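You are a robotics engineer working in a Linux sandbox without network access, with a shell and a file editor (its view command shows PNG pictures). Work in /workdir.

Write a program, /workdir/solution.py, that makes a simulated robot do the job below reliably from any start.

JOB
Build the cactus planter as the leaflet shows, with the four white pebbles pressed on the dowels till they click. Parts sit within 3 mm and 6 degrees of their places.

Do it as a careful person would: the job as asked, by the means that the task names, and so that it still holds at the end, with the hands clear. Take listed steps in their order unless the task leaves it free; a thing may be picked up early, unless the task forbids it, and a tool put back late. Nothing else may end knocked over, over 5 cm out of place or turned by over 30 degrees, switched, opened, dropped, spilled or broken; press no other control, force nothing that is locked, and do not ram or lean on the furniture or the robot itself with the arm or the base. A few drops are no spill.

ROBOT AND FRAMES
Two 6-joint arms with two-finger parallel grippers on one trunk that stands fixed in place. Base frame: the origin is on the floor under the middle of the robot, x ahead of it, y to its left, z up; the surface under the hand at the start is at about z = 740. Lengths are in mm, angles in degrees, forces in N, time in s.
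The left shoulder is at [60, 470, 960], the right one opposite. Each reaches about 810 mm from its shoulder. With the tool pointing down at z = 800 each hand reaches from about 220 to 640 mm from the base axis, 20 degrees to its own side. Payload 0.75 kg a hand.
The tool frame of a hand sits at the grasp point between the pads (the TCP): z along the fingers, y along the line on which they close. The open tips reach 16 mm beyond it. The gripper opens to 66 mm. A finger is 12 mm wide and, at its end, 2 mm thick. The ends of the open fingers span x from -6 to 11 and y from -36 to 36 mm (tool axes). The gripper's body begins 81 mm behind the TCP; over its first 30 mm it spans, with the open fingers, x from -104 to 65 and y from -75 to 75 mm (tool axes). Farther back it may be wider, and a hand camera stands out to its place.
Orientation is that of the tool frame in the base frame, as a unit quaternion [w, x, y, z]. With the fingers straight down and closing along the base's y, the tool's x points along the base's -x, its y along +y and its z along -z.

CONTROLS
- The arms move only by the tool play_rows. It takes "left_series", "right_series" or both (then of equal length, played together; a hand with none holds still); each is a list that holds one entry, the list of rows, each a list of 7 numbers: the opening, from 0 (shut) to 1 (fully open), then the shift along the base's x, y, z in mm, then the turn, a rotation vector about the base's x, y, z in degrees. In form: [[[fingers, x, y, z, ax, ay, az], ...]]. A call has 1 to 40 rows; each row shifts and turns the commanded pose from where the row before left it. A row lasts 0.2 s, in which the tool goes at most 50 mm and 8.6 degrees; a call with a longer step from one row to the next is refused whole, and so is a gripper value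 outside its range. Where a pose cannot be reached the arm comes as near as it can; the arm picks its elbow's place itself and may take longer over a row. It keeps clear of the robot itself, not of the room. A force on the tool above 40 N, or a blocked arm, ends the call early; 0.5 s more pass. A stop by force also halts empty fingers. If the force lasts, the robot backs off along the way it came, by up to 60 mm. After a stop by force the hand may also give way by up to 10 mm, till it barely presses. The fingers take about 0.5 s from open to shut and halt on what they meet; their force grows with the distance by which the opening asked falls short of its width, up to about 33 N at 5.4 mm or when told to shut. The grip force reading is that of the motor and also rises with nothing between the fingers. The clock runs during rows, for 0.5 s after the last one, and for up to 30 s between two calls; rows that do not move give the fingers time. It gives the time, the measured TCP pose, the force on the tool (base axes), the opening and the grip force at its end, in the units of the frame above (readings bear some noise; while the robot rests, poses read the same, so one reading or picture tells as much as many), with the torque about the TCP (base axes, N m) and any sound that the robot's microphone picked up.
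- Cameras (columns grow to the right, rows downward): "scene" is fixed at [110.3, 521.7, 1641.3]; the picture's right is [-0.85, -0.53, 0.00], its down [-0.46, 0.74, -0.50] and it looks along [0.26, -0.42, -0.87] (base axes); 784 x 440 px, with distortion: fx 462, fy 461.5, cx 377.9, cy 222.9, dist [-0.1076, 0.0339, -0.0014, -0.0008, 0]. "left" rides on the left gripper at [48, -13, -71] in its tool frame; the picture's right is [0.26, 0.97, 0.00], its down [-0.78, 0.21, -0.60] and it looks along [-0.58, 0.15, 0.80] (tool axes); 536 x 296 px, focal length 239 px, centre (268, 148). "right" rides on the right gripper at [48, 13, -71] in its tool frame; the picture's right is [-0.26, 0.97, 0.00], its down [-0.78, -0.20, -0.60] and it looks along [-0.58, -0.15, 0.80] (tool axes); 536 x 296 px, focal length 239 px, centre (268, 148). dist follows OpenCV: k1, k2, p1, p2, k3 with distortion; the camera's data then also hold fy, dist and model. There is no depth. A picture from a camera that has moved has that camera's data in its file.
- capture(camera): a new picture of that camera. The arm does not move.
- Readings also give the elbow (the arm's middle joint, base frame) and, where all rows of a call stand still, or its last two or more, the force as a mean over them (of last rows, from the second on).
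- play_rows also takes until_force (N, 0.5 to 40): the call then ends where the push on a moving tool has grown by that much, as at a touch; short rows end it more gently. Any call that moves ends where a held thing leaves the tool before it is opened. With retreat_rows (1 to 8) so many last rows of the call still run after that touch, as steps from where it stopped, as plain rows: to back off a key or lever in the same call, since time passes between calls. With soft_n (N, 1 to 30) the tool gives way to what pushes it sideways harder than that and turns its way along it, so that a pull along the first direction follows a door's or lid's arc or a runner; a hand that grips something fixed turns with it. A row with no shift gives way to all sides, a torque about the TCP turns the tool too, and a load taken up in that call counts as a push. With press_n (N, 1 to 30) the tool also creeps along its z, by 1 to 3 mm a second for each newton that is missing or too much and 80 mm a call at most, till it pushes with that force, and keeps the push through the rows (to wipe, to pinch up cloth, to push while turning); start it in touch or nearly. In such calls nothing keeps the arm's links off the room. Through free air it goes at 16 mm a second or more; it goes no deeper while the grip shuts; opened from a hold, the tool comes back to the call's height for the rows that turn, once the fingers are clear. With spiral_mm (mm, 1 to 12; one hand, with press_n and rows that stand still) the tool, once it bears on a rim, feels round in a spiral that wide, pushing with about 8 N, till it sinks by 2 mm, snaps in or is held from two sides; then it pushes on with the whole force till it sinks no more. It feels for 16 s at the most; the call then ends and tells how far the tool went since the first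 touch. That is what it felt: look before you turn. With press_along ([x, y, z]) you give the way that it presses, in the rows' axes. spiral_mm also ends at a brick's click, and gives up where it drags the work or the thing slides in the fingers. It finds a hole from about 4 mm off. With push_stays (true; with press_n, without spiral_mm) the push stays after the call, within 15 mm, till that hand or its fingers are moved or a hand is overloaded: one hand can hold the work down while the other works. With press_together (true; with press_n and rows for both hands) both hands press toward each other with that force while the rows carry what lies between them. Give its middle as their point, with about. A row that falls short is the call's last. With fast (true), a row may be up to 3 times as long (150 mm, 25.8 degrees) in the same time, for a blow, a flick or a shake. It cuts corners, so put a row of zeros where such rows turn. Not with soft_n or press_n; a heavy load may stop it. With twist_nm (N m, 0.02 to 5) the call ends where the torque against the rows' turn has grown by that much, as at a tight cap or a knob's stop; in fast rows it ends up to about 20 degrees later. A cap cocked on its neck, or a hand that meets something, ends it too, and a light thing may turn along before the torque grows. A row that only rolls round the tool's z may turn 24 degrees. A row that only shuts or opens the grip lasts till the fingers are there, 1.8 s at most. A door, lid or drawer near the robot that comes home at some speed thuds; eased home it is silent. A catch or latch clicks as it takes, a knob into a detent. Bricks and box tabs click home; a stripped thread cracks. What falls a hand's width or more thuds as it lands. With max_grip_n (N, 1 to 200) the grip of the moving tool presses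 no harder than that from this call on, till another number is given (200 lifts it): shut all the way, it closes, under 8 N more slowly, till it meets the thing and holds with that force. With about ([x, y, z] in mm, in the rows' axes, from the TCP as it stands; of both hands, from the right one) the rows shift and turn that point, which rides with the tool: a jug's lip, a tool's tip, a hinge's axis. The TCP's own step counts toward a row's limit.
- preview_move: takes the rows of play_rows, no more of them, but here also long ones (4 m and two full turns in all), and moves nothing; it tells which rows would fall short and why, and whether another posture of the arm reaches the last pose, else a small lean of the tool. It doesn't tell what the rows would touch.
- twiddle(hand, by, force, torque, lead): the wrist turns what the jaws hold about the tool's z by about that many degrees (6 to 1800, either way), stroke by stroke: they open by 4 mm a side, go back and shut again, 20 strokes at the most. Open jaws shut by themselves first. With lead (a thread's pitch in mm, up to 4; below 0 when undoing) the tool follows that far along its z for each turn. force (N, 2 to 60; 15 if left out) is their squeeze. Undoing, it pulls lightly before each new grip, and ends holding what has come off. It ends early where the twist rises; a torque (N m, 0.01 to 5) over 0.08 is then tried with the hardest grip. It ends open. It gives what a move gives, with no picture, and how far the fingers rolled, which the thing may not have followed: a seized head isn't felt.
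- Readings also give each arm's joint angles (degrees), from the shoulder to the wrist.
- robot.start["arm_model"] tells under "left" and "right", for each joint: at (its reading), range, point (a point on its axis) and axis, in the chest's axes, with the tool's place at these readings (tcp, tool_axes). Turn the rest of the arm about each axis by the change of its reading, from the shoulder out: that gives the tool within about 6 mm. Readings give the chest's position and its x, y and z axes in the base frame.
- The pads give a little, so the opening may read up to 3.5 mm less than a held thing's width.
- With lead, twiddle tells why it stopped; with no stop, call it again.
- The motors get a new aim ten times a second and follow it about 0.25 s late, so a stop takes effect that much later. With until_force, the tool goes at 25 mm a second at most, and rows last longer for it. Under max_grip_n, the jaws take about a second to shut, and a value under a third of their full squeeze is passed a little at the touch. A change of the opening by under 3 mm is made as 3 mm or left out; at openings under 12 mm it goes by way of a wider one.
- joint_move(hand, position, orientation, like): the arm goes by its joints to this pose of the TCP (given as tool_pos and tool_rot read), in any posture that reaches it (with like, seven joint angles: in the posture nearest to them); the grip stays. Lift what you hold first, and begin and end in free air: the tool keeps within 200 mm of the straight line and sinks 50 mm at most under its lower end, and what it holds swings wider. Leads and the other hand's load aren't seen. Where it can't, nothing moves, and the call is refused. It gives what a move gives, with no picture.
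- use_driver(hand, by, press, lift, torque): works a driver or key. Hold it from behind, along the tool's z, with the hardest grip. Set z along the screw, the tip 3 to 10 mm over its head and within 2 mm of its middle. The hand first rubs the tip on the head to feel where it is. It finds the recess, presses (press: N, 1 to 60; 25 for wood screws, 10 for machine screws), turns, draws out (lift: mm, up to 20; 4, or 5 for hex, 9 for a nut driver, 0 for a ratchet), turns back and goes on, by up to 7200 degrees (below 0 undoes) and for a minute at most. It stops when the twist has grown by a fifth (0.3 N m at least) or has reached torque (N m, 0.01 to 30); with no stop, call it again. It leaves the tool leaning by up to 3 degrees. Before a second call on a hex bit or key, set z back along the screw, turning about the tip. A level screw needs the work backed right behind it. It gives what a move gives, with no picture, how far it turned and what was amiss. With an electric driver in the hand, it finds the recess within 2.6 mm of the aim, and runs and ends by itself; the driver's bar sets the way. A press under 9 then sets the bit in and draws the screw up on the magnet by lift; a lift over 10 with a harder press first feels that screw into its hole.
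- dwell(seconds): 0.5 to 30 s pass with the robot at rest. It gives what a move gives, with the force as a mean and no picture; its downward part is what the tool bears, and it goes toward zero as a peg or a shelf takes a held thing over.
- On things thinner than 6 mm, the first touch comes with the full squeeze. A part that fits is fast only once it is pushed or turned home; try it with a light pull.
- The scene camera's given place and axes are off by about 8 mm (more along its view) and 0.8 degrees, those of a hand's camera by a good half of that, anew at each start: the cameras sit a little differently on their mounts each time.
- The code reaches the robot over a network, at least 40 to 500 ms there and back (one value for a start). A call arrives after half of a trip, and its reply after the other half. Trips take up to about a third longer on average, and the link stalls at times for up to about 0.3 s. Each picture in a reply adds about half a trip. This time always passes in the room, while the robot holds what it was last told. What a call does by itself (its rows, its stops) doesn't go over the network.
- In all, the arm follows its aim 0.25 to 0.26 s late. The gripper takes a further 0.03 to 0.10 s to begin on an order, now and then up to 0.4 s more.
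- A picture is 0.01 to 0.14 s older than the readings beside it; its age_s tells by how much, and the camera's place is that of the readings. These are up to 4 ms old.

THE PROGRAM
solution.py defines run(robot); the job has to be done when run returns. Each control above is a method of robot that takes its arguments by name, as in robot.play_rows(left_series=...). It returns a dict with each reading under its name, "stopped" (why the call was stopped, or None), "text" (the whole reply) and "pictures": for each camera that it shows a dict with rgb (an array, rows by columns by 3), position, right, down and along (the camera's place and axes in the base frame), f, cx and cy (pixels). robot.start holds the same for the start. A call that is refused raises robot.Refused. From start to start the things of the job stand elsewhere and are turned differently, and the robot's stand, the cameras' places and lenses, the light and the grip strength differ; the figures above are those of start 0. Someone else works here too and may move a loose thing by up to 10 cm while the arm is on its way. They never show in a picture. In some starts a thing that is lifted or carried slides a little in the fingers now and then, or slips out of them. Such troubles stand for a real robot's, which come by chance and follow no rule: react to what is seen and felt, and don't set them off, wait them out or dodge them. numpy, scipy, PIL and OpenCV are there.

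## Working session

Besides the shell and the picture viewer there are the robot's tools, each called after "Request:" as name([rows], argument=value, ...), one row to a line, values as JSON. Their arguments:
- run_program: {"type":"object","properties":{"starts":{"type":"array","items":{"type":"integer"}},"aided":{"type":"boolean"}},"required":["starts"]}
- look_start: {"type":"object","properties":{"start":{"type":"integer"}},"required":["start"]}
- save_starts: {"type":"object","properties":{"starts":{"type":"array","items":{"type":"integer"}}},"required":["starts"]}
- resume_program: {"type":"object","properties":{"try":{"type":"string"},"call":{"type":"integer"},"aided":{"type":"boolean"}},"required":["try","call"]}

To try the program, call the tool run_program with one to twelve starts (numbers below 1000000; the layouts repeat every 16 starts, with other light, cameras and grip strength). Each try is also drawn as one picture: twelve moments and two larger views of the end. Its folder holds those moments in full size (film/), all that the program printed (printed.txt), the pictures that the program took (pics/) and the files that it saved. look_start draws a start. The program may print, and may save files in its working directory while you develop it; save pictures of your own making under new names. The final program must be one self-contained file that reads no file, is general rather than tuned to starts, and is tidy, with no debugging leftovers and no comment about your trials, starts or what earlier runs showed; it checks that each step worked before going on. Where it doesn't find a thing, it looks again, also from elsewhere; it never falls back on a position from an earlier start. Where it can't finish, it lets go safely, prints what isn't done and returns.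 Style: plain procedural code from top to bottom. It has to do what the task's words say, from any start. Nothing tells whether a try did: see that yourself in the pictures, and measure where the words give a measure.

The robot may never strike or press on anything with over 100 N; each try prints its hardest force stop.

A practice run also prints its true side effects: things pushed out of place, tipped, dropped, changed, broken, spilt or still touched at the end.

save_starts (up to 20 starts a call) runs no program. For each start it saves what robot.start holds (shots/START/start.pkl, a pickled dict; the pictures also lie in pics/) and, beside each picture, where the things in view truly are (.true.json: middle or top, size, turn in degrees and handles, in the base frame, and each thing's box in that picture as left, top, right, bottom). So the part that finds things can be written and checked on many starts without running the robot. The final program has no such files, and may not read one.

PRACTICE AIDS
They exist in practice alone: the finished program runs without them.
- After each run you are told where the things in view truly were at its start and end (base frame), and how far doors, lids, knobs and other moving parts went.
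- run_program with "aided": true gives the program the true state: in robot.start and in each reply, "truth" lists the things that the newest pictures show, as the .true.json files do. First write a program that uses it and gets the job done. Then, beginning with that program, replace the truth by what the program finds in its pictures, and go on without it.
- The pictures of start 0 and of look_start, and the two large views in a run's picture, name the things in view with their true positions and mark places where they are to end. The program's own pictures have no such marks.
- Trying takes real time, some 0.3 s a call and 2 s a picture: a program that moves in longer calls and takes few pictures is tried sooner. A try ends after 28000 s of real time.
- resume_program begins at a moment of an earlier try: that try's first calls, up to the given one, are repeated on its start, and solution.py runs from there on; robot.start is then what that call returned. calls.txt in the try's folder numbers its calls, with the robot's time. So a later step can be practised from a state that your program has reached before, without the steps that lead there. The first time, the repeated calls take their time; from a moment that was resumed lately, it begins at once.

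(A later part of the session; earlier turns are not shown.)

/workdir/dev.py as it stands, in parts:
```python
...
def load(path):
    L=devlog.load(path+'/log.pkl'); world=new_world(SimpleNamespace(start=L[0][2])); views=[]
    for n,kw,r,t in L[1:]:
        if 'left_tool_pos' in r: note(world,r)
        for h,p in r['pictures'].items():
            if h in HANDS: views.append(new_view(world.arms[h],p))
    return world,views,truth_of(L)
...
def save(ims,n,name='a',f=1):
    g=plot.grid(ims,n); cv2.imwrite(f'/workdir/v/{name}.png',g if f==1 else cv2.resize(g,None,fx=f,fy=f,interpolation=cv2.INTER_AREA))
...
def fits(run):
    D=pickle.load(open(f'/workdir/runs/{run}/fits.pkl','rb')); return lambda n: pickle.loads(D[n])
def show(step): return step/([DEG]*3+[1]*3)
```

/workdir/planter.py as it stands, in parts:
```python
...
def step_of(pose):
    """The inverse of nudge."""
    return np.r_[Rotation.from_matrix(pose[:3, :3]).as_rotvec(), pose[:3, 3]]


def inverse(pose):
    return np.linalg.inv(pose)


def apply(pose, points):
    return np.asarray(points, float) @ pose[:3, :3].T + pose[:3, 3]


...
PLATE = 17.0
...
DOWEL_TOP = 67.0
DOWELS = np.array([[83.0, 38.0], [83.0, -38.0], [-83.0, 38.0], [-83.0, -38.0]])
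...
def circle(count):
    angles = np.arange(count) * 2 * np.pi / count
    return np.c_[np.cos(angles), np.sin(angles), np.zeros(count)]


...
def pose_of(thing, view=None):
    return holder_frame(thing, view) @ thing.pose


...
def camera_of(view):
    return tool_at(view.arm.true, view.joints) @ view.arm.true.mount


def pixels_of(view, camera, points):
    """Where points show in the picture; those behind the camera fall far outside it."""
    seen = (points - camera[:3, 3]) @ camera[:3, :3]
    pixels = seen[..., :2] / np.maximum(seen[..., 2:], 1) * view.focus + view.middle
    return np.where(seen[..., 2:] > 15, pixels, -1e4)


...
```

```bash
cd /workdir && cat src/p7_*.py src/p8_*.py; cat dev.py replay.py pics.py devlog.py
```

```text
# ---------------------------------------------------------------- getting about and looking

SURVEY = DEG * np.array([
    [-10, 10, 102, 26, 97, -10], [13, 3, 94, 10, 104, 0], [15, 26, 83, -1, 100, 46], [-22, 20, 84, 44, 71, 105],
    [-12, 8, 87, 36, 66, 134], [30, 35, 43, 31, 109, 47], [44, 33, 54, 35, 84, 59], [43, 45, 54, 33, 48, 38],
    [67, 20, 64, 1, 96, 48], [66, 28, 82, -39, 78, -116], [34, 34, 72, -34, 60, -140], [55, 35, 58, -28, 63, -111],
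    [37, 49, 30, -10, 82, -149], [-8, 22, 75, -8, 86, -111]])


def raised(pose, height):
    return shift(z=height) @ pose


def hand_points(arm):
    """Points on the hand and on what it holds, in the tool frame."""
    points = [BODY_POINTS, finger_points(arm.opening), finger_points(arm.order)]
    if arm.held:
        points += [apply(arm.held.pose, piece.points[::3]) for piece in SHAPES[arm.held.kind]]
    return np.vstack(points)


def route(world, arm, joints):
    """Joint waypoints to there that keep the hand and its load over everything: up, across and down."""
    heights, points = widened(height_map(world, [arm.held]), 4), hand_points(arm)
    start, end = tool_at(arm.true, np.array([arm.joints, joints]))
    rises = np.maximum(14 - headroom(heights, np.array([start, end]), points), 0)
    for extra in range(0, 200, 15):
        level = min(start[2, 3] + rises[0], end[2, 3] + rises[1]) + extra
        up, down = (raised(tool, max(rise, level - tool[2, 3])) for tool, rise in zip((start, end), rises))
        first, last = line(arm, start, up), line(arm, end, down)
        across = tool_at(arm.true, densely([first[-1], last[-1]], 50))
        if (headroom(heights, across, points) > 12).all():
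            break
    return [*first, *last[::-1], joints]


def travel(world, arm, joints):
    for other in world.arms.values():
        if other is not arm and length(other.joints - PARKED) > 10 * DEG:
            glide(world, other, route(world, other, PARKED))
    reply = glide(world, arm, route(world, arm, joints), pace=28.0 if arm.held else 36.0)
    if reply["stopped"]:
        raise Trouble(f"the {arm.hand} arm was stopped on its way")


def travel_to(world, arm, tool):
    travel(world, arm, np.clip(joints_for(arm.true, tool), JOINT_LOW, JOINT_HIGH))


def snap(world, arm):
    view = new_view(arm, world.robot.capture(camera=arm.hand)["pictures"][arm.hand])
    arm.joints = view.joints
    return view


def look(world, arm):
    view = snap(world, arm)
    mask_fingers(view)
    paint(view)
    return view


def first_survey(world):
    for arm in world.arms.values():
        anchor(world, arm, arm.joints - np.array([0, 5, 0, 0, 0, 0]) * DEG)
        glide(world, arm, [PARKED])
    views = []
    for arm in world.arms.values():
        for joints in SURVEY:
            glide(world, arm, [joints])
            views.append(snap(world, arm))
        glide(world, arm, [PARKED])
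    calibrate(world, views)
    world.base, world.seats = world.things[2], leaflet()
    for kind, count in KIT.items():
        if kind == "pebble":
            map_clutter(world, views)
        discover(world, views, kind, count - (kind == "base"))
    adjust(world, views, world.things[3:], [3, 2])
    return views


def refit(world, views, doubted, slack):
    """Fits things that may have shifted by slack mm; returns for each the share of its outline that was found."""
    for thing, doubt in doubted:
        loosen(world, thing, doubt)
    things = [thing for thing, _ in doubted]
    scale = max(view.focus / length(camera_of(view)[:3, 3] - pose_of(things[0])[:3, 3]) for view in views)
    reaches = [reach for reach in slack * scale * 0.6 ** np.arange(5) if reach > 4]
    before = [thing.pose for thing in things] #dev
    adjust(world, views, things, reaches + [3.9, 3, 2])
    for b, t in zip(before, things): say("  fit", world.robot and world.robot.n, t.kind, list(support(world, views, t)), step_of(inverse(b) @ t.pose) / ([DEG] * 3 + [1] * 3)) if t is things[0] or t is world.base else 0 #dev
    return [support(world, views, thing)[1] for thing in things]


def vantage(world, arm, tool, point, column):
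    """A tool pose, turned like the given one, whose camera shows the point in this column, above the fingers."""
    ray = (tool @ arm.true.mount)[:3, :3] @ [column, -0.3, 1]
    eye = apply(tool, arm.true.mount[:3, 3])
    tools = np.array([shift(*(point - ray * distance - eye)) @ tool for distance in range(130, 260, 20)])
    room = headroom(widened(height_map(world, [arm.held]), 4), tools, hand_points(arm))
    best = np.argmin(20 * ramp(room, 16, -50) + np.minimum(strain(arm, tools), 8) + 0.5 * np.arange(len(tools)))
    return raised(tools[best], max(16 - room[best], 0))


# ---------------------------------------------------------------- taking and putting

GRIP_DOUBT = np.r_[np.array([1, 0.7, 1]) * DEG, 0.6, 0.5, 0.5]
SLIP_DOUBT = np.r_[np.array([1.5, 6, 1.5]) * DEG, 3, 0.6, 3]
BASE_DOUBT = doubts(3, 0.2, 0.05, 1.5)
SEATED_DOUBT = doubts(0.5, 0.2, 0.1, 0.3)
ENTRY = [50.0, 37.0, 24.0, 11.0, 39.0, STEM]  # how far the parts of each stage slide to their seats
PECKS = [(0, 0), (0, 0), (1.8, 0), (-1.8, 0), (0, 1.6), (0, -1.6), (3.2, 0), (-3.2, 0)]


def tie(world, thing, holder, doubt):
    """Gives the thing a new holder and leaves it where it is."""
    pose = pose_of(thing)
    thing.holder = holder
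    thing.pose = inverse(holder_frame(thing)) @ pose
    loosen(world, thing, doubt)


def level_out(world, thing):
    """Sets a thing exactly level on its ground if that is how it lies; returns the doubt that suits it."""
    pose, kind = thing.pose, thing.kind
    level = flat_pose(*pose[:3, 3], yaw_of(pose)) @ turn(0, np.pi * (pose[2, 2] < 0))
    corners = apply(level, CORNERS[kind])
    highest = ground_under(world, corners[corners[:, 2] < corners[:, 2].min() + 1]).max()
    if abs(pose[2, 2]) < np.cos(12 * DEG) or kind != "base" and ground_under(world, pose[:3, 3] + 3 * circle(8)).min() < highest:
        return doubts(4, 1, 3, 4)
    thing.pose = set_down(world, kind, level)
    return doubts(4, 0.2, 0.1, 4)


def align(world, arm, tool, point, slack):
    """Brings a point of the tool frame down to its place in fine steps, and within slack of it sideways."""
    for _ in range(10):
        lack = miss(arm, tool, point)
        say("  align", lack[:3] / DEG, lack[3:]) #dev
        if lack[5] > -1.5 and length(lack[3:5]) + 50 * abs(lack[2]) < slack:
            break
        inch(world, arm, raised(tool, max(-lack[5] - 6, 0)), point)
        slack += 0.06


def lower(world, arm, tool, point, stride):
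    """Lowers the tool to its pose by strides; returns how far above it the hand has met something."""
    lag, gap = 0, -miss(arm, tool, point)[5]
    while gap > 1 and lag < 7:
        step = min(max(gap, 2.5), stride)
        inch(world, arm, raised(tool, gap - step), point, int(step / 3) + 1)
        before, gap = gap, -miss(arm, tool, point)[5]
        lag = max(lag + step - 1.5 * max(before - gap, 0), 0)
        say("  lower", miss(arm, tool, point)[:3] / DEG, miss(arm, tool, point)[3:], "lag", lag) #dev
    return gap


def take(world, thing, goals):
    """Looks at the thing and grips it in the way that suits one of the goal poses best."""
    way = best_way(world, thing, *goals)
    for _ in range(3):
        if not np.isfinite(way.cost):
            raise Trouble(f"the {thing.kind} is out of reach")
        arm, planned = way.arm, way.tool
        arm.order = min(way.width + 2 * SPARE, FULL_OPENING)
        travel_to(world, arm, vantage(world, arm, way.tool, apply(thing.pose, way.point), 0))
        say("take", thing.kind, arm.hand, "cost", way.cost) #dev
        views = [look(world, arm)]
        refit(world, views, [(thing, level_out(world, thing))], 6)
        way = best_way(world, thing, *goals)
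        if np.isfinite(way.cost) and way.arm is arm and length(step_of(inverse(planned) @ way.tool)[:3]) < 20 * DEG:
            break
    top = apply(thing.pose, CORNERS[thing.kind])[:, 2].max()
    slide(world, arm, raised(way.tool, top - way.tool[2, 3] + TIP_Z + 10), 15)
    before = apply(thing.pose, way.point)
    refit(world, [look(world, arm)], [(thing, level_out(world, thing) * [1, 1, 0.4, 0.3, 0.3, 1])], 2)
    tool = shift(*(apply(thing.pose, way.point) - before)) @ way.tool
    slide(world, arm, raised(tool, 6), 7)
    align(world, arm, tool, [PAD_X, 0, 8], 2.5)
    set_opening(world, arm, 0)
    say(" grip", arm.opening, "of", way.width, "tilt", np.arcsin(-tool[2, 0]) / DEG, "joints", arm.joints / DEG) #dev
    if not -5 < arm.opening - way.width < 3:
        raise Trouble(f"the {thing.kind} was not gripped")
    view = look(world, arm)
    arm.held = thing
    tie(world, thing, arm, GRIP_DOUBT)
    point = apply(thing.pose, way.point)
    gripped = inverse(way.hold)
    pitch = step_of(thing.pose @ way.hold)[1]
    thing.pose = shift(point[0], 0, point[2]) @ turn(1, pitch) @ shift(*-apply(gripped, way.point)) @ gripped
    refit(world, [view], [(thing, GRIP_DOUBT)], 2)
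    return way


def check_hold(world, arm, view):
    """Follows the held thing if the picture shows that it has slid in the fingers."""
    thing, saved, before = arm.held, snapshot(world), pose_of(arm.held, view)
    edges = outline(world, view, [thing])
    share = refit(world, [view], [(thing, SLIP_DOUBT)], 5)[0]
    moves = pixels_of(view, camera_of(view), apply(pose_of(thing, view), edges.local)) - edges.pixels
    slid = np.sqrt(np.mean(((moves * edges.normals).sum(1) / edges.scale) ** 2))
    say("  slid", slid) #dev
    if slid < 0.6:
        restore(world, saved)
    return share


def let_go(world, arm, width):
    arm.held = None
    set_opening(world, arm, width + 2 * SPARE)
    slide(world, arm, raised(tool_of(arm), 45), 10)


def assembly(world):
    """The base and all parts on it, each with its doubt."""
    return [(world.base, BASE_DOUBT)] + [(seat.thing, SEATED_DOUBT) for seat in world.seats if seat.thing]


def sight_seat(world, arm, seat, tool):
    """Looks at the seat from two sides with the hand turned as it will be there."""
    reach = abs(CORNERS[seat.kind][:, 0]).max() - 20
    ends = apply(world.base.pose @ seat.pose, [[side * max(reach, 0), 0, ENTRY[seat.stage] - 20] for side in (-1, 1)])
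    pairs = [[vantage(world, arm, tool, end, column) for end, column in zip(ends, columns)]
             for columns in ((-0.5, 0.5), (0.5, -0.5), (0.5, 0.5), (-0.5, -0.5))]
    costs = [np.minimum(strain(arm, np.array(pair)), 20).sum() + 2 * (i > 1) for i, pair in enumerate(pairs)]
    views = []
    for pose in pairs[np.argmin(costs)]:
        travel_to(world, arm, pose)
        views.append(look(world, arm))
    check_hold(world, arm, views[-1])
    return refit(world, views, assembly(world), 5)


def fit_in(world, seat, way):
    arm, thing, base = way.arm, way.thing, world.base
    entry = ENTRY[seat.stage]
    turns = likenesses(thing.kind)[0]
    target = seat.pose @ turns[length((base.pose @ seat.pose @ turns - way.goal).reshape(-1, 16)).argmin()]
    point = apply(inverse(target) @ seat.pose, [0, 0, CORNERS[thing.kind][:, 2].min()])

    def tool(height, peck=(0, 0)):
        pose = raised(base.pose @ target, height) @ inverse(thing.pose)
        ahead = np.cross(pose[:3, 1], UP)
        return shift(*(peck[0] * ahead + peck[1] * np.cross(UP, ahead))) @ pose

    slide(world, arm, raised(tool_of(arm), 35), 8)
    check_hold(world, arm, look(world, arm))
    sight_seat(world, arm, seat, tool(entry))
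    travel_to(world, arm, tool(entry + 28))
    for peck in PECKS:
        slide(world, arm, tool(entry + 12, peck), 6)
        check_hold(world, arm, look(world, arm))
        align(world, arm, tool(entry + 5, peck), apply(thing.pose, point), 0.6)
        gap = lower(world, arm, tool(entry - 7, peck), apply(thing.pose, point), 9)
        say(" entry gap", gap, peck, arm.joints / DEG) #dev
        if gap < 3.5:
            break
        slide(world, arm, raised(tool_of(arm), 24), 8)
    gap = lower(world, arm, tool(-1), apply(thing.pose, point), 12)
    say(" seat gap", gap) #dev
    let_go(world, arm, way.width)
    thing.holder, thing.pose, seat.thing = base, target, thing
    refit(world, [look(world, arm)], assembly(world)[::-1], 3)


def fill(world, seats):
    options = []
    for thing in loose_parts(world):
        own = [seat for seat in seats if seat.kind == thing.kind]
        if own:
            goals = goals_at(thing.kind, [world.base.pose @ seat.pose for seat in own])
            options.append((best_way(world, thing, *goals).cost, thing, goals, own))
    cost, thing, goals, own = min(options, key=lambda option: option[0])
    way = take(world, thing, goals)
    fit_in(world, min(own, key=lambda seat: length((world.base.pose @ seat.pose - way.goal)[:3, 3])), way)
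import os
os.environ['OPENBLAS_NUM_THREADS']='1'
from planter import *
import devlog, plot, pickle, glob, time, json
np.set_printoptions(precision=2,suppress=True,linewidth=200)
KIND={'planter base':'base','gravel bed':'bed','pebble finial':'pebble','round pebble cactus':'round cactus','tall pebble cactus':'tall cactus','flat pebble cactus':'flat cactus'}
def truth_of(L):
    D={}
    for n,kw,r,t in L:
        for t in r.get('truth',[]):
            if 'yaw' in t and KIND.get(t['name'],t['name']) in SHAPES: D.setdefault((t['name'],tuple(t['centre'])),t)
    return list(D.values())
def true_pose(t):
    k=KIND.get(t['name'],t['name']); C=CORNERS[k]
    z=t['foot_top_z'][0]-C[:,2].min()+2.6*(k=='base') if t['tilt']<1 else t['centre'][2]
    return k,flat_pose(*t['centre'][:2],z,t['yaw']*DEG)
def load(path):
    L=devlog.load(path+'/log.pkl'); world=new_world(SimpleNamespace(start=L[0][2])); views=[]
    for n,kw,r,t in L[1:]:
        if 'left_tool_pos' in r: note(world,r)
        for h,p in r['pictures'].items():
            if h in HANDS: views.append(new_view(world.arms[h],p))
    return world,views,truth_of(L)
def draw(world,view,things=None,z=2,reach=2,crop=None,gamma=1):
    things=things or world.things
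    im=cv2.resize((255*(view.rgb[...,::-1]/255.)**gamma).astype(np.uint8),None,fx=z,fy=z,interpolation=cv2.INTER_CUBIC)
    e=find_edges(world,view,things,reach)
    for p,n,o,t in zip(e.pixels,e.normals,e.off,e.trust):
        a=((p+.5)*z-.5)*16; b=((p+n*o+.5)*z-.5)*16
        cv2.circle(im,tuple(a.astype(int)),int(10+2*z),(0,255,0) if t>0 and abs(o)<1 else (0,0,255) if t==0 else (255,0,255),-1,cv2.LINE_AA,4)
        if t>0: cv2.line(im,tuple(a.astype(int)),tuple(b.astype(int)),(255,0,255),1,cv2.LINE_AA,4)
    if crop is not None:
        c=(pixels_of(view,camera_of(view),crop[0])*z).astype(int); w=crop[1]; im=cv2.copyMakeBorder(im,w,w,w,w,0); c=np.clip(c,0,[536*z,296*z]); im=im[c[1]:c[1]+2*w,c[0]:c[0]+2*w]
    return im
def save(ims,n,name='a',f=1):
    g=plot.grid(ims,n); cv2.imwrite(f'/workdir/v/{name}.png',g if f==1 else cv2.resize(g,None,fx=f,fy=f,interpolation=cv2.INTER_AREA))
def jac(build,q):
    L=arm_links(build,q); o=tool_at(build,q)[:3,3]
    return np.array([twists(l,o)[:,ax]*(1 if ax==1 else build.side) for l,ax in zip(L,(2,1,1,0,1,0))]).T
def fits(run):
    D=pickle.load(open(f'/workdir/runs/{run}/fits.pkl','rb')); return lambda n: pickle.loads(D[n])
def show(step): return step/([DEG]*3+[1]*3)
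"""python replay.py RUN: re-runs a logged try offline with its own solution.py and stores the state at every refit in RUN/fits.pkl"""
import os,sys,pickle,copy,importlib.util,tempfile
os.environ['OPENBLAS_NUM_THREADS']='1'
import devlog
class Fake:
    class Refused(Exception): pass
    def __init__(s,L): s.L=L; s.start=L[0][2]; s.n=0
    def __getattr__(s,name):
        def call(**kw):
            s.n+=1
            if s.n>=len(s.L): raise EOFError
            assert s.L[s.n][0]==name,(s.n,name,s.L[s.n][0]); return s.L[s.n][2]
        return call
def replay(run):
    path='/workdir/runs/'+run; L=devlog.load(path+'/log.pkl'); fake=Fake(L)
    spec=importlib.util.spec_from_file_location('old',path+'/solution.py'); m=importlib.util.module_from_spec(spec); spec.loader.exec_module(m)
    out=[]; real=m.refit
    def refit(world,views,*a,**k):
        robot,world.robot=world.robot,None
        out.append((robot.n,pickle.dumps((world,views,a,k)))); world.robot=robot
        return real(world,views,*a,**k)
    m.refit=refit; devlog.Log=lambda r:r; os.chdir(tempfile.mkdtemp())
    if os.path.exists(path+'/resume.txt'): os.environ['RESUME']=path+'/resume.txt'
    try: m.run(fake)
    except Exception as e: print('ended by',repr(e))
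    pickle.dump(dict(out),open(path+'/fits.pkl','wb')); print([n for n,_ in out])
if __name__=='__main__': replay(sys.argv[1])
from dev import *
import sys
def pics(path,first=0,last=None,cams=('left','right','scene')):
    out=[]
    for i,(n,kw,r,t) in enumerate(devlog.load(path+'/log.pkl')):
        if i<first or last and i>last: continue
        for c,p in r['pictures'].items():
            if c in cams:
                im=np.ascontiguousarray(np.array(p['rgb'],np.uint8)[...,::-1])
                if c=='scene': im=im[60:356,100:636].copy()
                cv2.putText(im,'%d %s'%(i,c),(3,14),0,.5,(0,255,255)); out.append(im)
    return out
if __name__=='__main__':
    a=sys.argv; ims=pics(glob.glob('runs/'+a[1])[0],int(a[2]),int(a[3])); print(len(ims)); save(ims[::int(a[5]) if len(a)>5 else 1],int(a[4]),f=min(1,1500/536/int(a[4])))
import pickle, time
class Log:
    """dev wrapper: records every call and reply"""
    def __init__(s, robot):
        s.robot=robot; s.start=robot.start; s.Refused=robot.Refused
        s.f=open('log.pkl','wb'); s.n=0; s.t0=time.time(); s.put('start',{},robot.start)
    def put(s,name,kw,r):
        r=dict(r); r['pictures']={c:dict(p) for c,p in r.get('pictures',{}).items()}
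        pickle.dump((name,kw,r,time.time()-s.t0),s.f); s.f.flush()
    def __getattr__(s,name):
        def call(**kw):
            s.n+=1
            r=getattr(s.robot,name)(**kw); s.put(name,kw,r); return r
        return call
def load(path):
    out=[]
    with open(path,'rb') as f:
        while True:
            try: out.append(pickle.load(f))
            except EOFError: return out
```

```bash
cd /workdir && ls runs/016_start46 runs/016_start46/film; grep -v -e lower -e align runs/016_start46/dev.txt | sed -n '1,200p' | cut -c1-170 | awk '/state 158/,/state 249/'
```

```text
runs/016_start46:
calls.txt
dev.txt
film
film.png
log.pkl
pics
printed.txt
resume.txt
solution.py
state_129.pkl
state_158.pkl
state_249.pkl
state_281.pkl
state_316.pkl
state_62.pkl
state_95.pkl

runs/016_start46/film:
00_0s.png
01_25s.png
02_51s.png
03_77s.png
04_104s.png
05_139s.png
06_185s.png
07_230s.png
08_288s.png
09_358s.png
10_446s.png
11_528s.png
=== state 158
take short slat right cost 2.95
  fit 161 short slat [400.21   0.82] [ 0.02  0.    0.16 -0.31  0.23 -0.03]
  fit 163 short slat [583.34   0.91] [ 0.03  0.02 -0.14  0.16 -0.15  0.03]
 grip 21.0 of 22 tilt -21.0 joints [  66.47   52.28   68.16  -22.07   51.11 -101.88]
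  fit 168 short slat [450.     0.91] [1.64 1.14 0.23 0.09 0.13 0.1 ]
  fit 170 short slat [454.64   0.89] [ 1.86 -0.57 -0.12 -0.23  0.07  0.84]
  slid 0.27
  fit 175 short slat [456.36   0.92] [ 1.61 -0.93 -0.3  -0.17  0.11  1.16]
  slid 0.34
  fit 175 base [825.23   0.91] [-0.01  0.01 -0.08  0.26 -0.92  0.09]
  fit 178 short slat [436.44   0.86] [ 1.19 -1.16 -0.31 -1.19  0.34 -0.54]
  slid 0.62
 entry gap 6.98 (0, 0) [ 35.6   43.58  71.53  21.24  48.62 126.03]
  fit 186 short slat [440.52   0.83] [-0.82 -0.37 -0.63 -0.16 -0.3   1.28]
  slid 0.53
 entry gap 8.25 (0, 0) [ 36.33  43.49  71.03  18.55  49.06 127.97]
  fit 196 short slat [430.42   0.84] [-0.96  0.17 -0.46 -0.08 -0.28  0.85]
  slid 0.44
 entry gap 7.15 (1.8, 0) [ 36.01  43.36  71.56  18.91  48.67 127.51]
  fit 204 short slat [454.94   0.89] [ 1.51  0.15 -0.    0.83 -0.14  1.71]
  slid 0.58
 entry gap 7.24 (-1.8, 0) [ 36.51  43.83  70.66  18.7   48.9  128.63]
  fit 211 short slat [436.35   0.88] [ 0.61  0.51  0.18 -0.01 -0.01  0.01]
  slid 0.12
 entry gap 7.34 (0, 1.6) [ 36.15  43.89  70.5   18.71  49.14 127.9 ]
  fit 218 short slat [442.13   0.84] [-0.13 -1.29 -0.26 -0.01 -0.34  1.09]
  slid 0.3
 entry gap 6.14 (0, -1.6) [ 36.26  43.4   71.68  19.06  48.7  127.82]
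  fit 227 short slat [437.64   0.88] [ 0.09  0.08  0.07 -0.03 -0.1   0.29]
  slid 0.11
 entry gap 7.26 (3.2, 0) [ 36.05  43.18  71.91  18.98  48.37 127.53]
  fit 236 short slat [446.54   0.9 ] [ 1.05 -0.16 -0.02  0.64 -0.24  1.87]
  slid 0.55
 entry gap 6.83 (-3.2, 0) [ 36.5   43.93  70.61  19.    48.69 128.1 ]
 seat gap 37.76
  fit 249 short slat [227.63   0.83] [ 0.01 -0.   -0.02  0.03  0.46  0.09]
  fit 249 base [473.43   0.64] [ 0.    0.    0.26 -0.77 -0.02  0.09]
=== state 249
```

```bash
cd /workdir && python replay.py 016_start46 | tail -3; python pics.py '016_start46' 165 250 3
```

```text
ended by AssertionError((64, 'capture', 'play_rows'))
[]
18
```

```bash
cd /workdir && python - <<'E'
import re
s=open('replay.py').read()
s=s.replace("s.start=L[0][2]; s.n=0","s.start=L[0][2]; s.n=0; s.i=0").replace("""            s.n+=1
            if s.n>=len(s.L): raise EOFError
            assert s.L[s.n][0]==name,(s.n,name,s.L[s.n][0]); return s.L[s.n][2]""","""            s.n+=1; s.i+=1
            if s.i>=len(s.L): raise EOFError
            assert s.L[s.i][0]==name,(s.i,name,s.L[s.i][0]); return s.L[s.i][2]""")
open('replay.py','w').write(s)
E
python replay.py 016_start46 | tail -3; python pics.py '016_start46' 98 190 3
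```

```text
cpu 12.168967039
[64, 66, 71, 73, 77, 77, 80, 95, 97, 99, 104, 106, 110, 110, 113, 129, 131, 133, 137, 139, 143, 143, 146, 158, 161, 163, 168, 170, 175, 175, 178, 186, 196, 204, 211, 218, 227, 236, 249, 252, 254, 259, 261, 265, 265, 268, 281, 283, 285, 290, 292, 296, 296, 299, 316]
16
```

View /workdir/v/a.png

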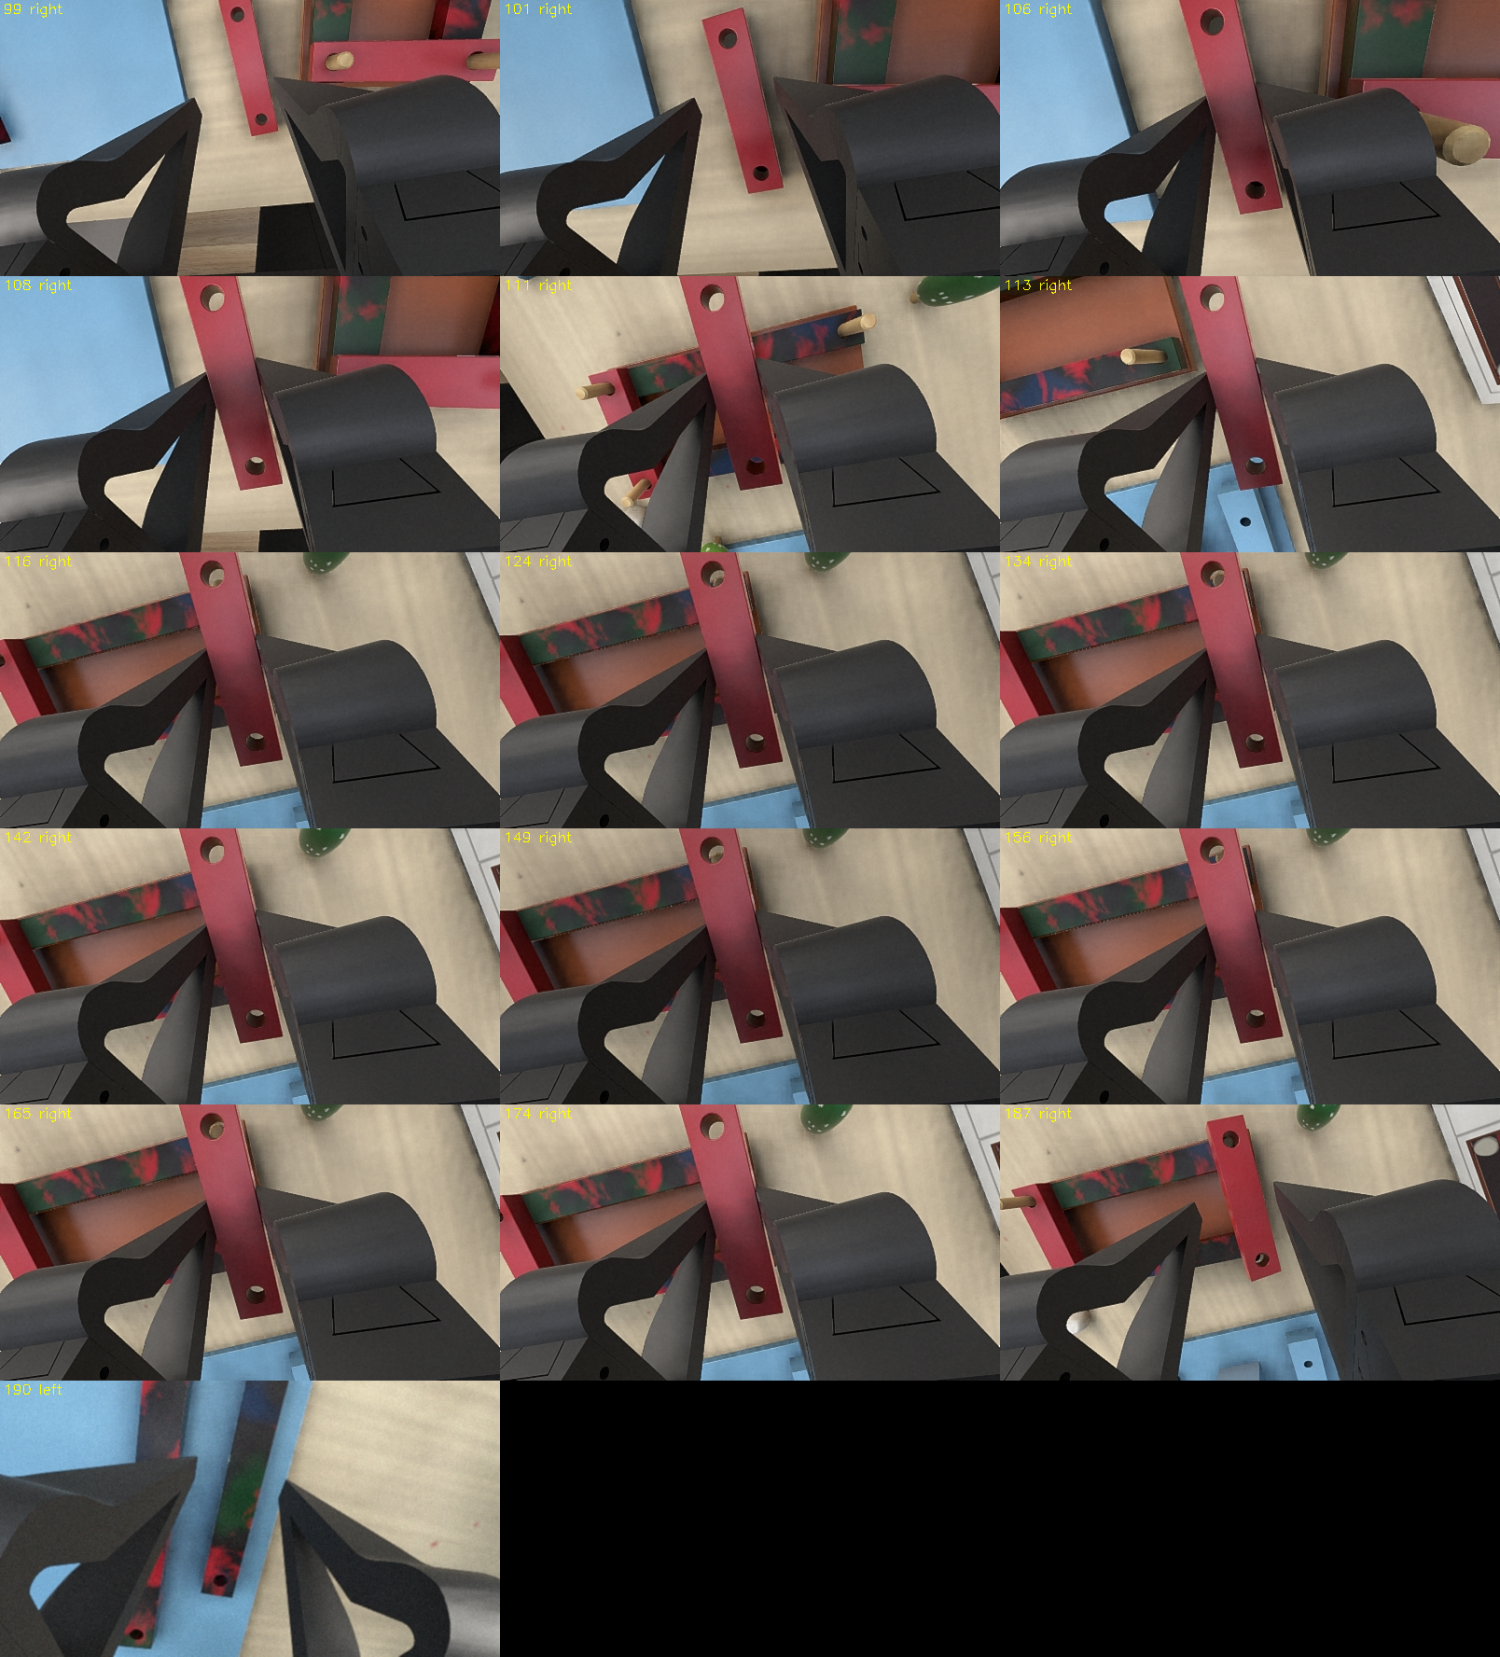

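```bash
cd /workdir && cat > t4.py <<'E'
from dev import *
F=fits('016_start46')
def proj(im,view,pts,z,col,off=(0,0)):
    p=pixels_of(view,camera_of(view),pts)
    cv2.polylines(im,[(((p+.5)*z-.5)*16).astype(np.int32)],True,col,1,cv2.LINE_AA,4)
ims=[]
for n in (178,186,196,218):
    w,views,a,k=F(n); v=views[0]; z=4
    im=cv2.resize((255*(v.rgb[...,::-1]/255.)**.6).astype(np.uint8),None,fx=z,fy=z,interpolation=cv2.INTER_CUBIC)
    t=v.arm.held
    for d in DOWELS: proj(im,v,apply(w.base.pose,circle(24)*3+[*d,DOWEL_TOP-PLATE/2]),z,(0,255,255))
    P=pose_of(t,v)
    for e in (-1,1):
        for f in (-1,1): proj(im,v,apply(P,circle(24)*4.25+[e*38,0,f*6.5]),z,(0,255,0))
    for f in (-1,1): proj(im,v,apply(P,[[50,11,f*6.5],[50,-11,f*6.5],[-50,-11,f*6.5],[-50,11,f*6.5]]),z,(255,255,0))
    ims.append(im[:1000,720:1280])
    print(n,show(step_of(inverse(w.base.pose)@P)), show(step_of(t.pose)))
save(ims,4,f=.8)
E
python t4.py
```

```text
178 [ -0.22   0.15 -89.92 -85.44  -0.57  76.08] [-175.04   -0.12  -34.21   -1.01   -0.13   10.61]
186 [  0.51  -0.02 -89.92 -83.83   0.73  75.19] [-174.28   -0.96  -32.24   -2.32   -0.47   10.65]
196 [  0.42   0.15 -89.65 -83.4    2.3   75.48] [-174.28   -0.96  -32.24   -2.32   -0.47   10.65]
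218 [  0.42   0.33 -89.55 -82.43   1.98  75.9 ] [-174.28   -0.96  -32.24   -2.32   -0.47   10.65]
```

View /workdir/v/a.png

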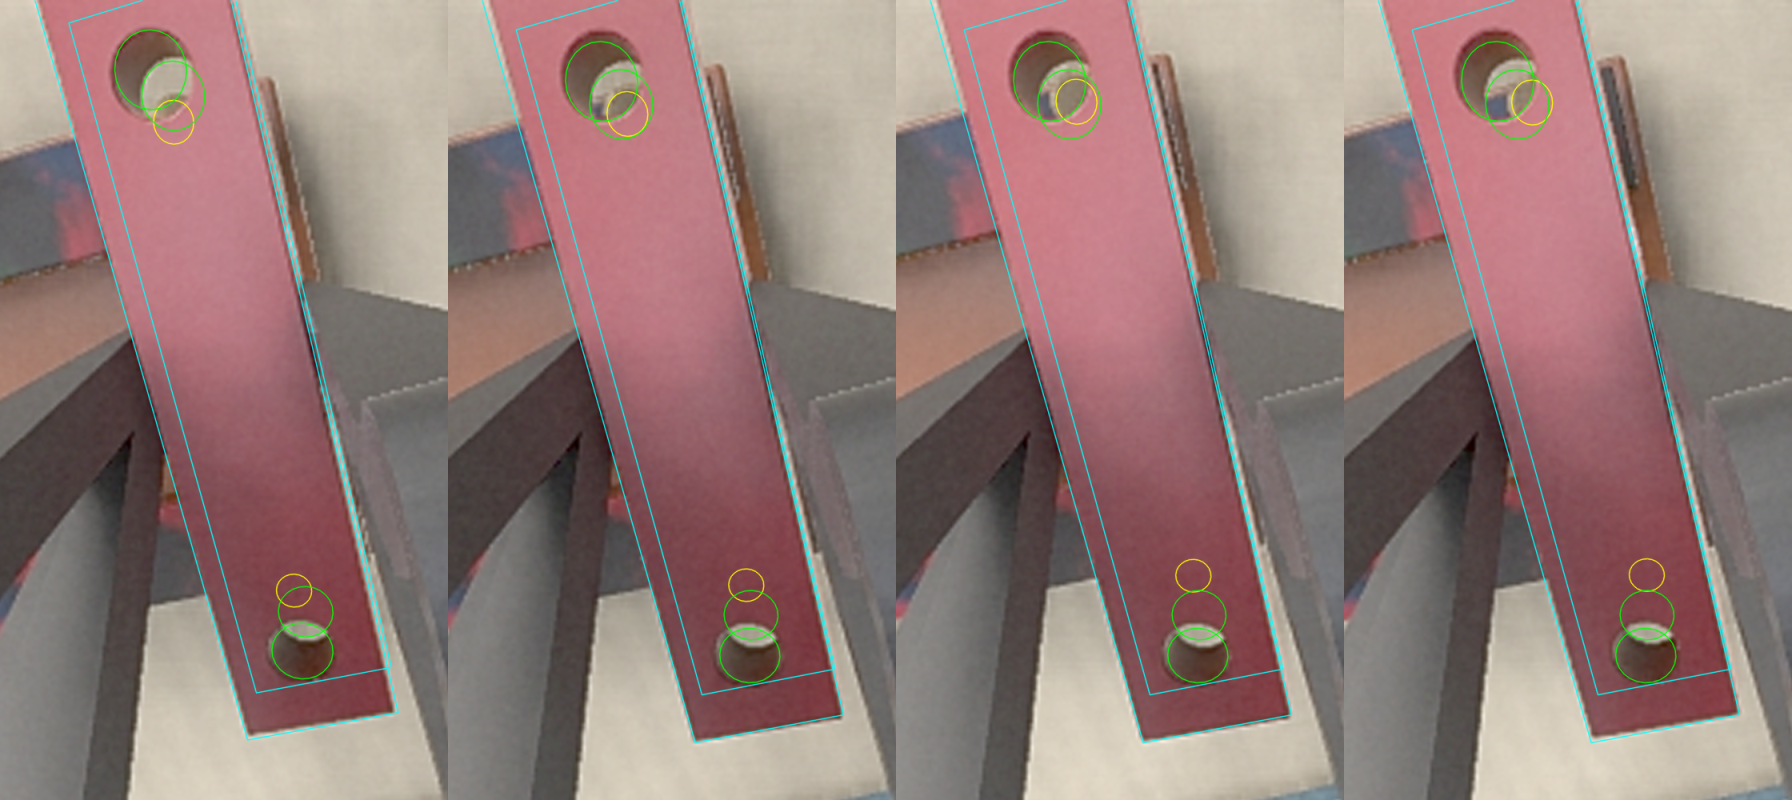

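```bash
cd /workdir && cat > t4.py <<'E'
from dev import *
F=fits('016_start46')
ims=[]
for n in (249,265,281):
    w,views,a,k=F(n); v=views[-1]; z=3
    im=cv2.resize((255*(v.rgb[...,::-1]/255.)**.6).astype(np.uint8),None,fx=z,fy=z,interpolation=cv2.INTER_CUBIC)
    ims.append(im[:600])
save(ims,1,f=.8)
E
python t4.py; tail -30 runs/016_start46/printed.txt; grep -e lower -e align runs/016_start46/dev.txt | sed -n '/zzz/p'; awk '/fit 178/,/fit 196/' runs/016_start46/dev.txt
```

```text
cpu 13.993484563
  fit 178 short slat [436.44   0.86] [ 1.19 -1.16 -0.31 -1.19  0.34 -0.54]
  slid 0.62
  align [-1.33 -0.78  0.27] [-1.87  0.8  -5.53]
  align [-1.4  -1.19 -0.17] [ 1.4  0.5 -1. ]
  align [-1.41 -1.2  -0.17] [1.02 0.08 1.31]
  align [-1.37 -1.03 -0.23] [0.07 0.48 2.01]
  lower [-1.8  -0.81  0.11] [-1.65 -0.92 -7.28] lag 4.93
  lower [-1.89 -0.88  0.1 ] [-2.02 -1.14 -6.98] lag 11.76
 entry gap 6.98 (0, 0) [ 35.6   43.58  71.53  21.24  48.62 126.03]
  fit 186 short slat [440.52   0.83] [-0.82 -0.37 -0.63 -0.16 -0.3   1.28]
  slid 0.53
  align [ 0.26 -0.38 -0.08] [-0.65  0.9  -5.19]
  align [-0.21 -0.06  0.02] [-0.79 -0.54 -3.58]
  align [-0.23  0.09  0.12] [-0.82 -0.08 -0.78]
  align [ 0.37 -0.9  -0.2 ] [2.46 1.49 3.94]
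  align [ 0.01 -0.16  0.  ] [-0.84 -0.28  2.23]
  align [-0.15 -0.15 -0.01] [-1.03 -0.74  2.14]
  align [ 0.17 -0.32 -0.11] [0.09 0.19 2.73]
  lower [-0.24 -0.05 -0.07] [-1.64 -1.29 -8.25] lag 7.48
 entry gap 8.25 (0, 0) [ 36.33  43.49  71.03  18.55  49.06 127.97]
  fit 196 short slat [430.42   0.84] [-0.96  0.17 -0.46 -0.08 -0.28  0.85]
```

View /workdir/v/a.png

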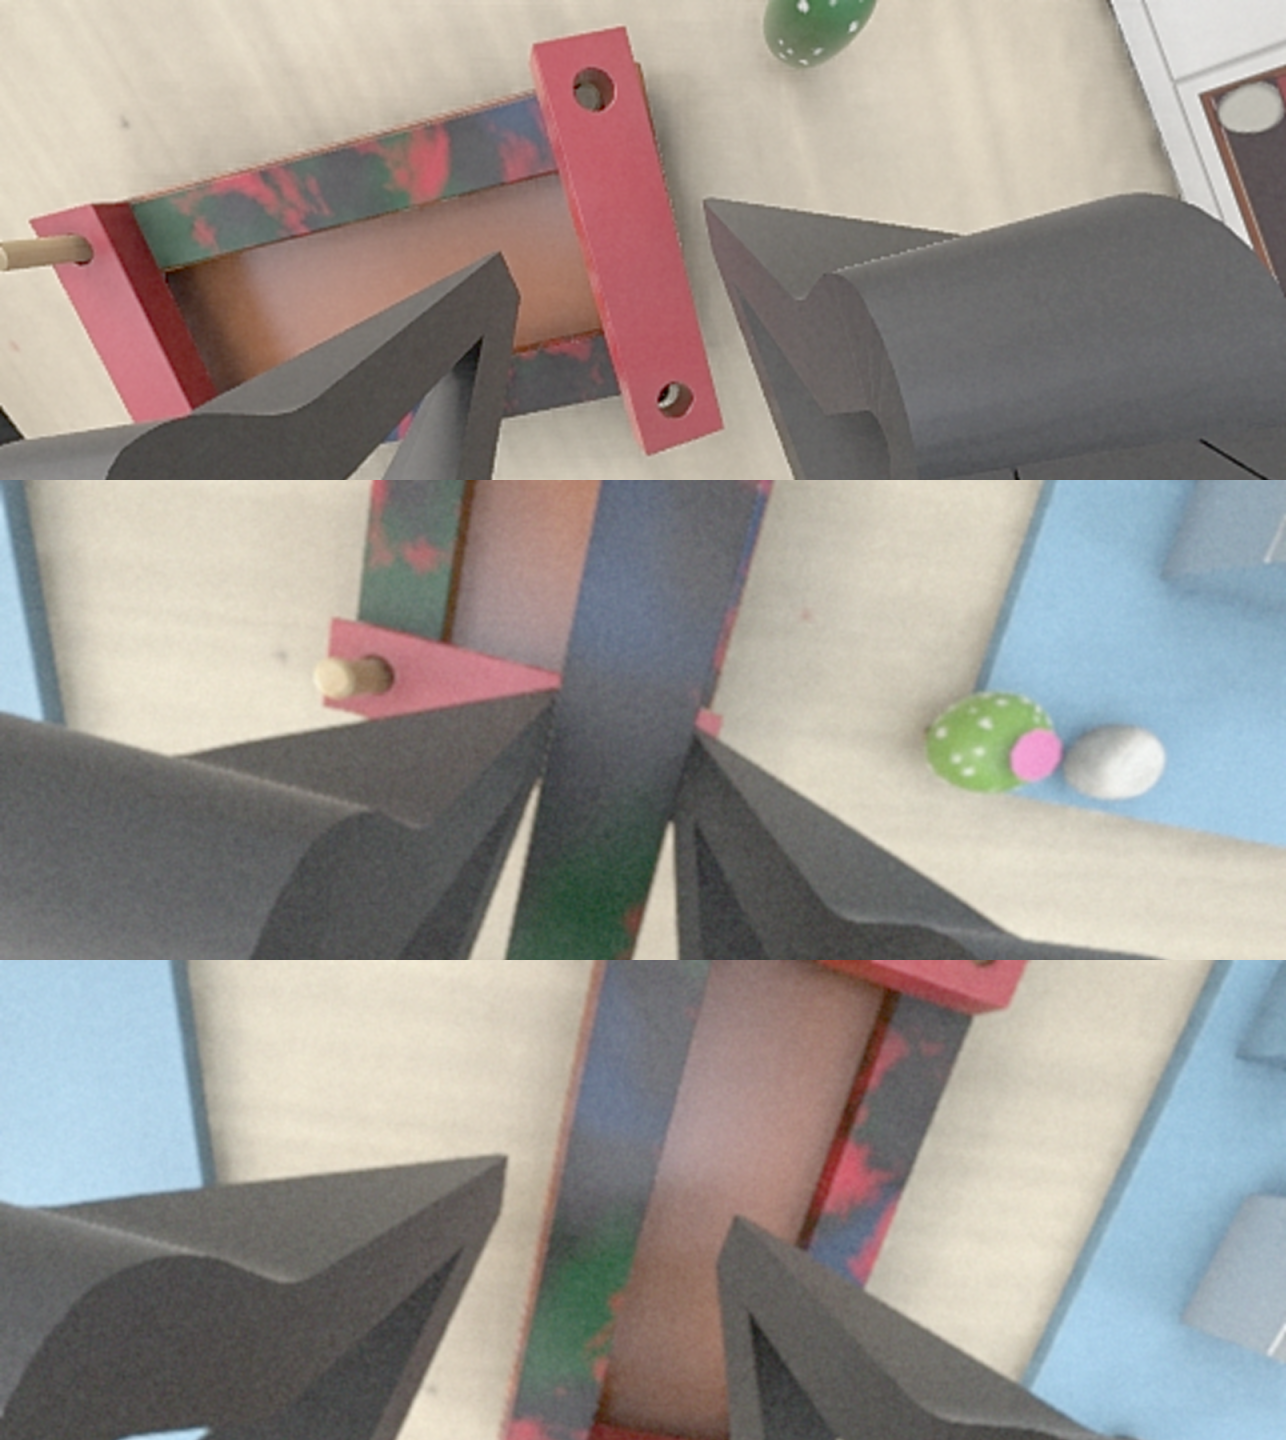

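```bash
cd /workdir && python - <<'E'
from dev import *
L=devlog.load('runs/016_start46/log.pkl')
print([i for i,(n,kw,r,t) in enumerate(L) if r.get('truth')][:20])
for i in (116,124):
    for t in L[i][2].get('truth',[]): print(i,t)
L=devlog.load('runs/008_start46/log.pkl')
for t in L[10][2].get('truth',[])[:4]: print(t)
print(L[10][2].keys())
E
```

```text
[0, 1, 2, 3, 4, 5, 6, 7, 8, 9, 10, 11, 12, 13, 14, 15, 16, 17, 18, 19]
116 {'name': 'planter base', 'centre': [415.0, -72.0, 774.0], 'size': [196.0, 106.0, 67.0], 'yaw': 171.0, 'tilt': 0, 'foot_top_z': [740.0, 807.0]}
116 {'name': 'long slat', 'centre': [410.0, -110.0, 764.0], 'size': [190.0, 22.0, 13.0], 'yaw': -9.0, 'tilt': 0, 'foot_top_z': [758.0, 771.0]}
116 {'name': 'long slat', 'centre': [421.0, -35.0, 764.0], 'size': [190.0, 22.0, 13.0], 'yaw': 171.0, 'tilt': 0, 'foot_top_z': [758.0, 771.0]}
116 {'name': 'long slat', 'centre': [410.0, 267.0, 754.0], 'size': [190.0, 22.0, 13.0], 'yaw': 0.0, 'tilt': 0, 'foot_top_z': [748.0, 761.0]}
116 {'name': 'long slat', 'centre': [359.0, 317.0, 754.0], 'size': [190.0, 22.0, 13.0], 'yaw': 179.0, 'tilt': 0, 'foot_top_z': [748.0, 761.0]}
116 {'name': 'short slat', 'centre': [499.0, -85.0, 824.0], 'size': [100.0, 22.0, 13.0], 'yaw': -99.0, 'tilt': 2, 'foot_top_z': [817.0, 832.0]}
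116 {'name': 'short slat', 'centre': [333.0, -60.0, 777.0], 'size': [100.0, 22.0, 13.0], 'yaw': -99.0, 'tilt': 0, 'foot_top_z': [771.0, 784.0]}
116 {'name': 'gravel bed', 'centre': [410.0, -329.0, 774.0], 'size': [140.0, 50.0, 52.0], 'yaw': -95.0, 'tilt': 0, 'foot_top_z': [748.0, 800.0]}
116 {'name': 'round pebble cactus', 'centre': [335.0, -198.0, 765.0], 'size': [32.0, 29.0, 51.0], 'yaw': 142.0, 'tilt': 0, 'foot_top_z': [740.0, 791.0]}
116 {'name': 'tall pebble cactus', 'centre': [566.0, -46.0, 775.0], 'size': [25.0, 21.0, 71.0], 'yaw': 132.0, 'tilt': 0, 'foot_top_z': [740.0, 811.0]}
116 {'name': 'flat pebble cactus', 'centre': [521.0, -457.0, 771.0], 'size': [34.0, 18.0, 63.0], 'yaw': -180.0, 'tilt': 0, 'foot_top_z': [740.0, 803.0]}
116 {'name': 'pebble finial', 'centre': [423.0, -522.0, 750.0], 'size': [25.0, 23.0, 20.0], 'yaw': 93.0, 'tilt': 0, 'foot_top_z': [740.0, 760.0]}
116 {'name': 'pebble finial', 'centre': [326.0, -387.0, 758.0], 'size': [25.0, 23.0, 20.0], 'yaw': 84.0, 'tilt': 0, 'foot_top_z': [748.0, 768.0]}
116 {'name': 'pebble finial', 'centre': [270.0, -142.0, 750.0], 'size': [25.0, 23.0, 20.0], 'yaw': -15.0, 'tilt': 0, 'foot_top_z': [740.0, 760.0]}
116 {'name': 'pebble finial', 'centre': [332.0, -253.0, 758.0], 'size': [25.0, 23.0, 20.0], 'yaw': -21.0, 'tilt': 0, 'foot_top_z': [748.0, 768.0]}
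116 {'name': 'leaflet', 'centre': [752.0, -19.0, 873.0], 'size': [420.0, 193.0, 265.0], 'yaw': -79.0, 'tilt': 0, 'foot_top_z': [740.0, 1005.0]}
124 {'name': 'planter base', 'centre': [415.0, -72.0, 774.0], 'size': [196.0, 106.0, 67.0], 'yaw': 171.0, 'tilt': 0, 'foot_top_z': [740.0, 807.0]}
124 {'name': 'long slat', 'centre': [410.0, -110.0, 764.0], 'size': [190.0, 22.0, 13.0], 'yaw': -9.0, 'tilt': 0, 'foot_top_z': [758.0, 771.0]}
124 {'name': 'long slat', 'centre': [421.0, -35.0, 764.0], 'size': [190.0, 22.0, 13.0], 'yaw': 171.0, 'tilt': 0, 'foot_top_z': [758.0, 771.0]}
124 {'name': 'long slat', 'centre': [410.0, 267.0, 754.0], 'size': [190.0, 22.0, 13.0], 'yaw': 0.0, 'tilt': 0, 'foot_top_z': [748.0, 761.0]}
124 {'name': 'long slat', 'centre': [359.0, 317.0, 754.0], 'size': [190.0, 22.0, 13.0], 'yaw': 179.0, 'tilt': 0, 'foot_top_z': [748.0, 761.0]}
124 {'name': 'short slat', 'centre': [498.0, -85.0, 824.0], 'size': [100.0, 22.0, 13.0], 'yaw': -99.0, 'tilt': 3, 'foot_top_z': [815.0, 833.0]}
124 {'name': 'short slat', 'centre': [333.0, -60.0, 777.0], 'size': [100.0, 22.0, 13.0], 'yaw': -99.0, 'tilt': 0, 'foot_top_z': [771.0, 784.0]}
124 {'name': 'gravel bed', 'centre': [410.0, -329.0, 774.0], 'size': [140.0, 50.0, 52.0], 'yaw': -95.0, 'tilt': 0, 'foot_top_z': [748.0, 800.0]}
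124 {'name': 'round pebble cactus', 'centre': [335.0, -198.0, 765.0], 'size': [32.0, 29.0, 51.0], 'yaw': 142.0, 'tilt': 0, 'foot_top_z': [740.0, 791.0]}
124 {'name': 'tall pebble cactus', 'centre': [566.0, -46.0, 775.0], 'size': [25.0, 21.0, 71.0], 'yaw': 132.0, 'tilt': 0, 'foot_top_z': [740.0, 811.0]}
124 {'name': 'flat pebble cactus', 'centre': [521.0, -457.0, 771.0], 'size': [34.0, 18.0, 63.0], 'yaw': -180.0, 'tilt': 0, 'foot_top_z': [740.0, 803.0]}
124 {'name': 'pebble finial', 'centre': [423.0, -522.0, 750.0], 'size': [25.0, 23.0, 20.0], 'yaw': 93.0, 'tilt': 0, 'foot_top_z': [740.0, 760.0]}
124 {'name': 'pebble finial', 'centre': [326.0, -387.0, 758.0], 'size': [25.0, 23.0, 20.0], 'yaw': 84.0, 'tilt': 0, 'foot_top_z': [748.0, 768.0]}
124 {'name': 'pebble finial', 'centre': [270.0, -142.0, 750.0], 'size': [25.0, 23.0, 20.0], 'yaw': -15.0, 'tilt': 0, 'foot_top_z': [740.0, 760.0]}
124 {'name': 'pebble finial', 'centre': [332.0, -253.0, 758.0], 'size': [25.0, 23.0, 20.0], 'yaw': -21.0, 'tilt': 0, 'foot_top_z': [748.0, 768.0]}
124 {'name': 'leaflet', 'centre': [752.0, -19.0, 873.0], 'size': [420.0, 193.0, 265.0], 'yaw': -79.0, 'tilt': 0, 'foot_top_z': [740.0, 1005.0]}
{'name': 'planter base', 'centre': [415.0, -73.0, 774.0], 'size': [196.0, 106.0, 67.0], 'yaw': 171.0, 'tilt': 0, 'foot_top_z': [740.0, 807.0]}
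{'name': 'long slat', 'centre': [410.0, 111.0, 754.0], 'size': [190.0, 22.0, 13.0], 'yaw': 0.0, 'tilt': 0, 'foot_top_z': [748.0, 761.0]}
{'name': 'long slat', 'centre': [410.0, 163.0, 754.0], 'size': [190.0, 22.0, 13.0], 'yaw': 0.0, 'tilt': 0, 'foot_top_z': [748.0, 761.0]}
{'name': 'long slat', 'centre': [410.0, 267.0, 754.0], 'size': [190.0, 22.0, 13.0], 'yaw': 0.0, 'tilt': 0, 'foot_top_z': [748.0, 761.0]}
dict_keys(['stopped', 'text', 'taken', 'truth', 'pictures'])
```

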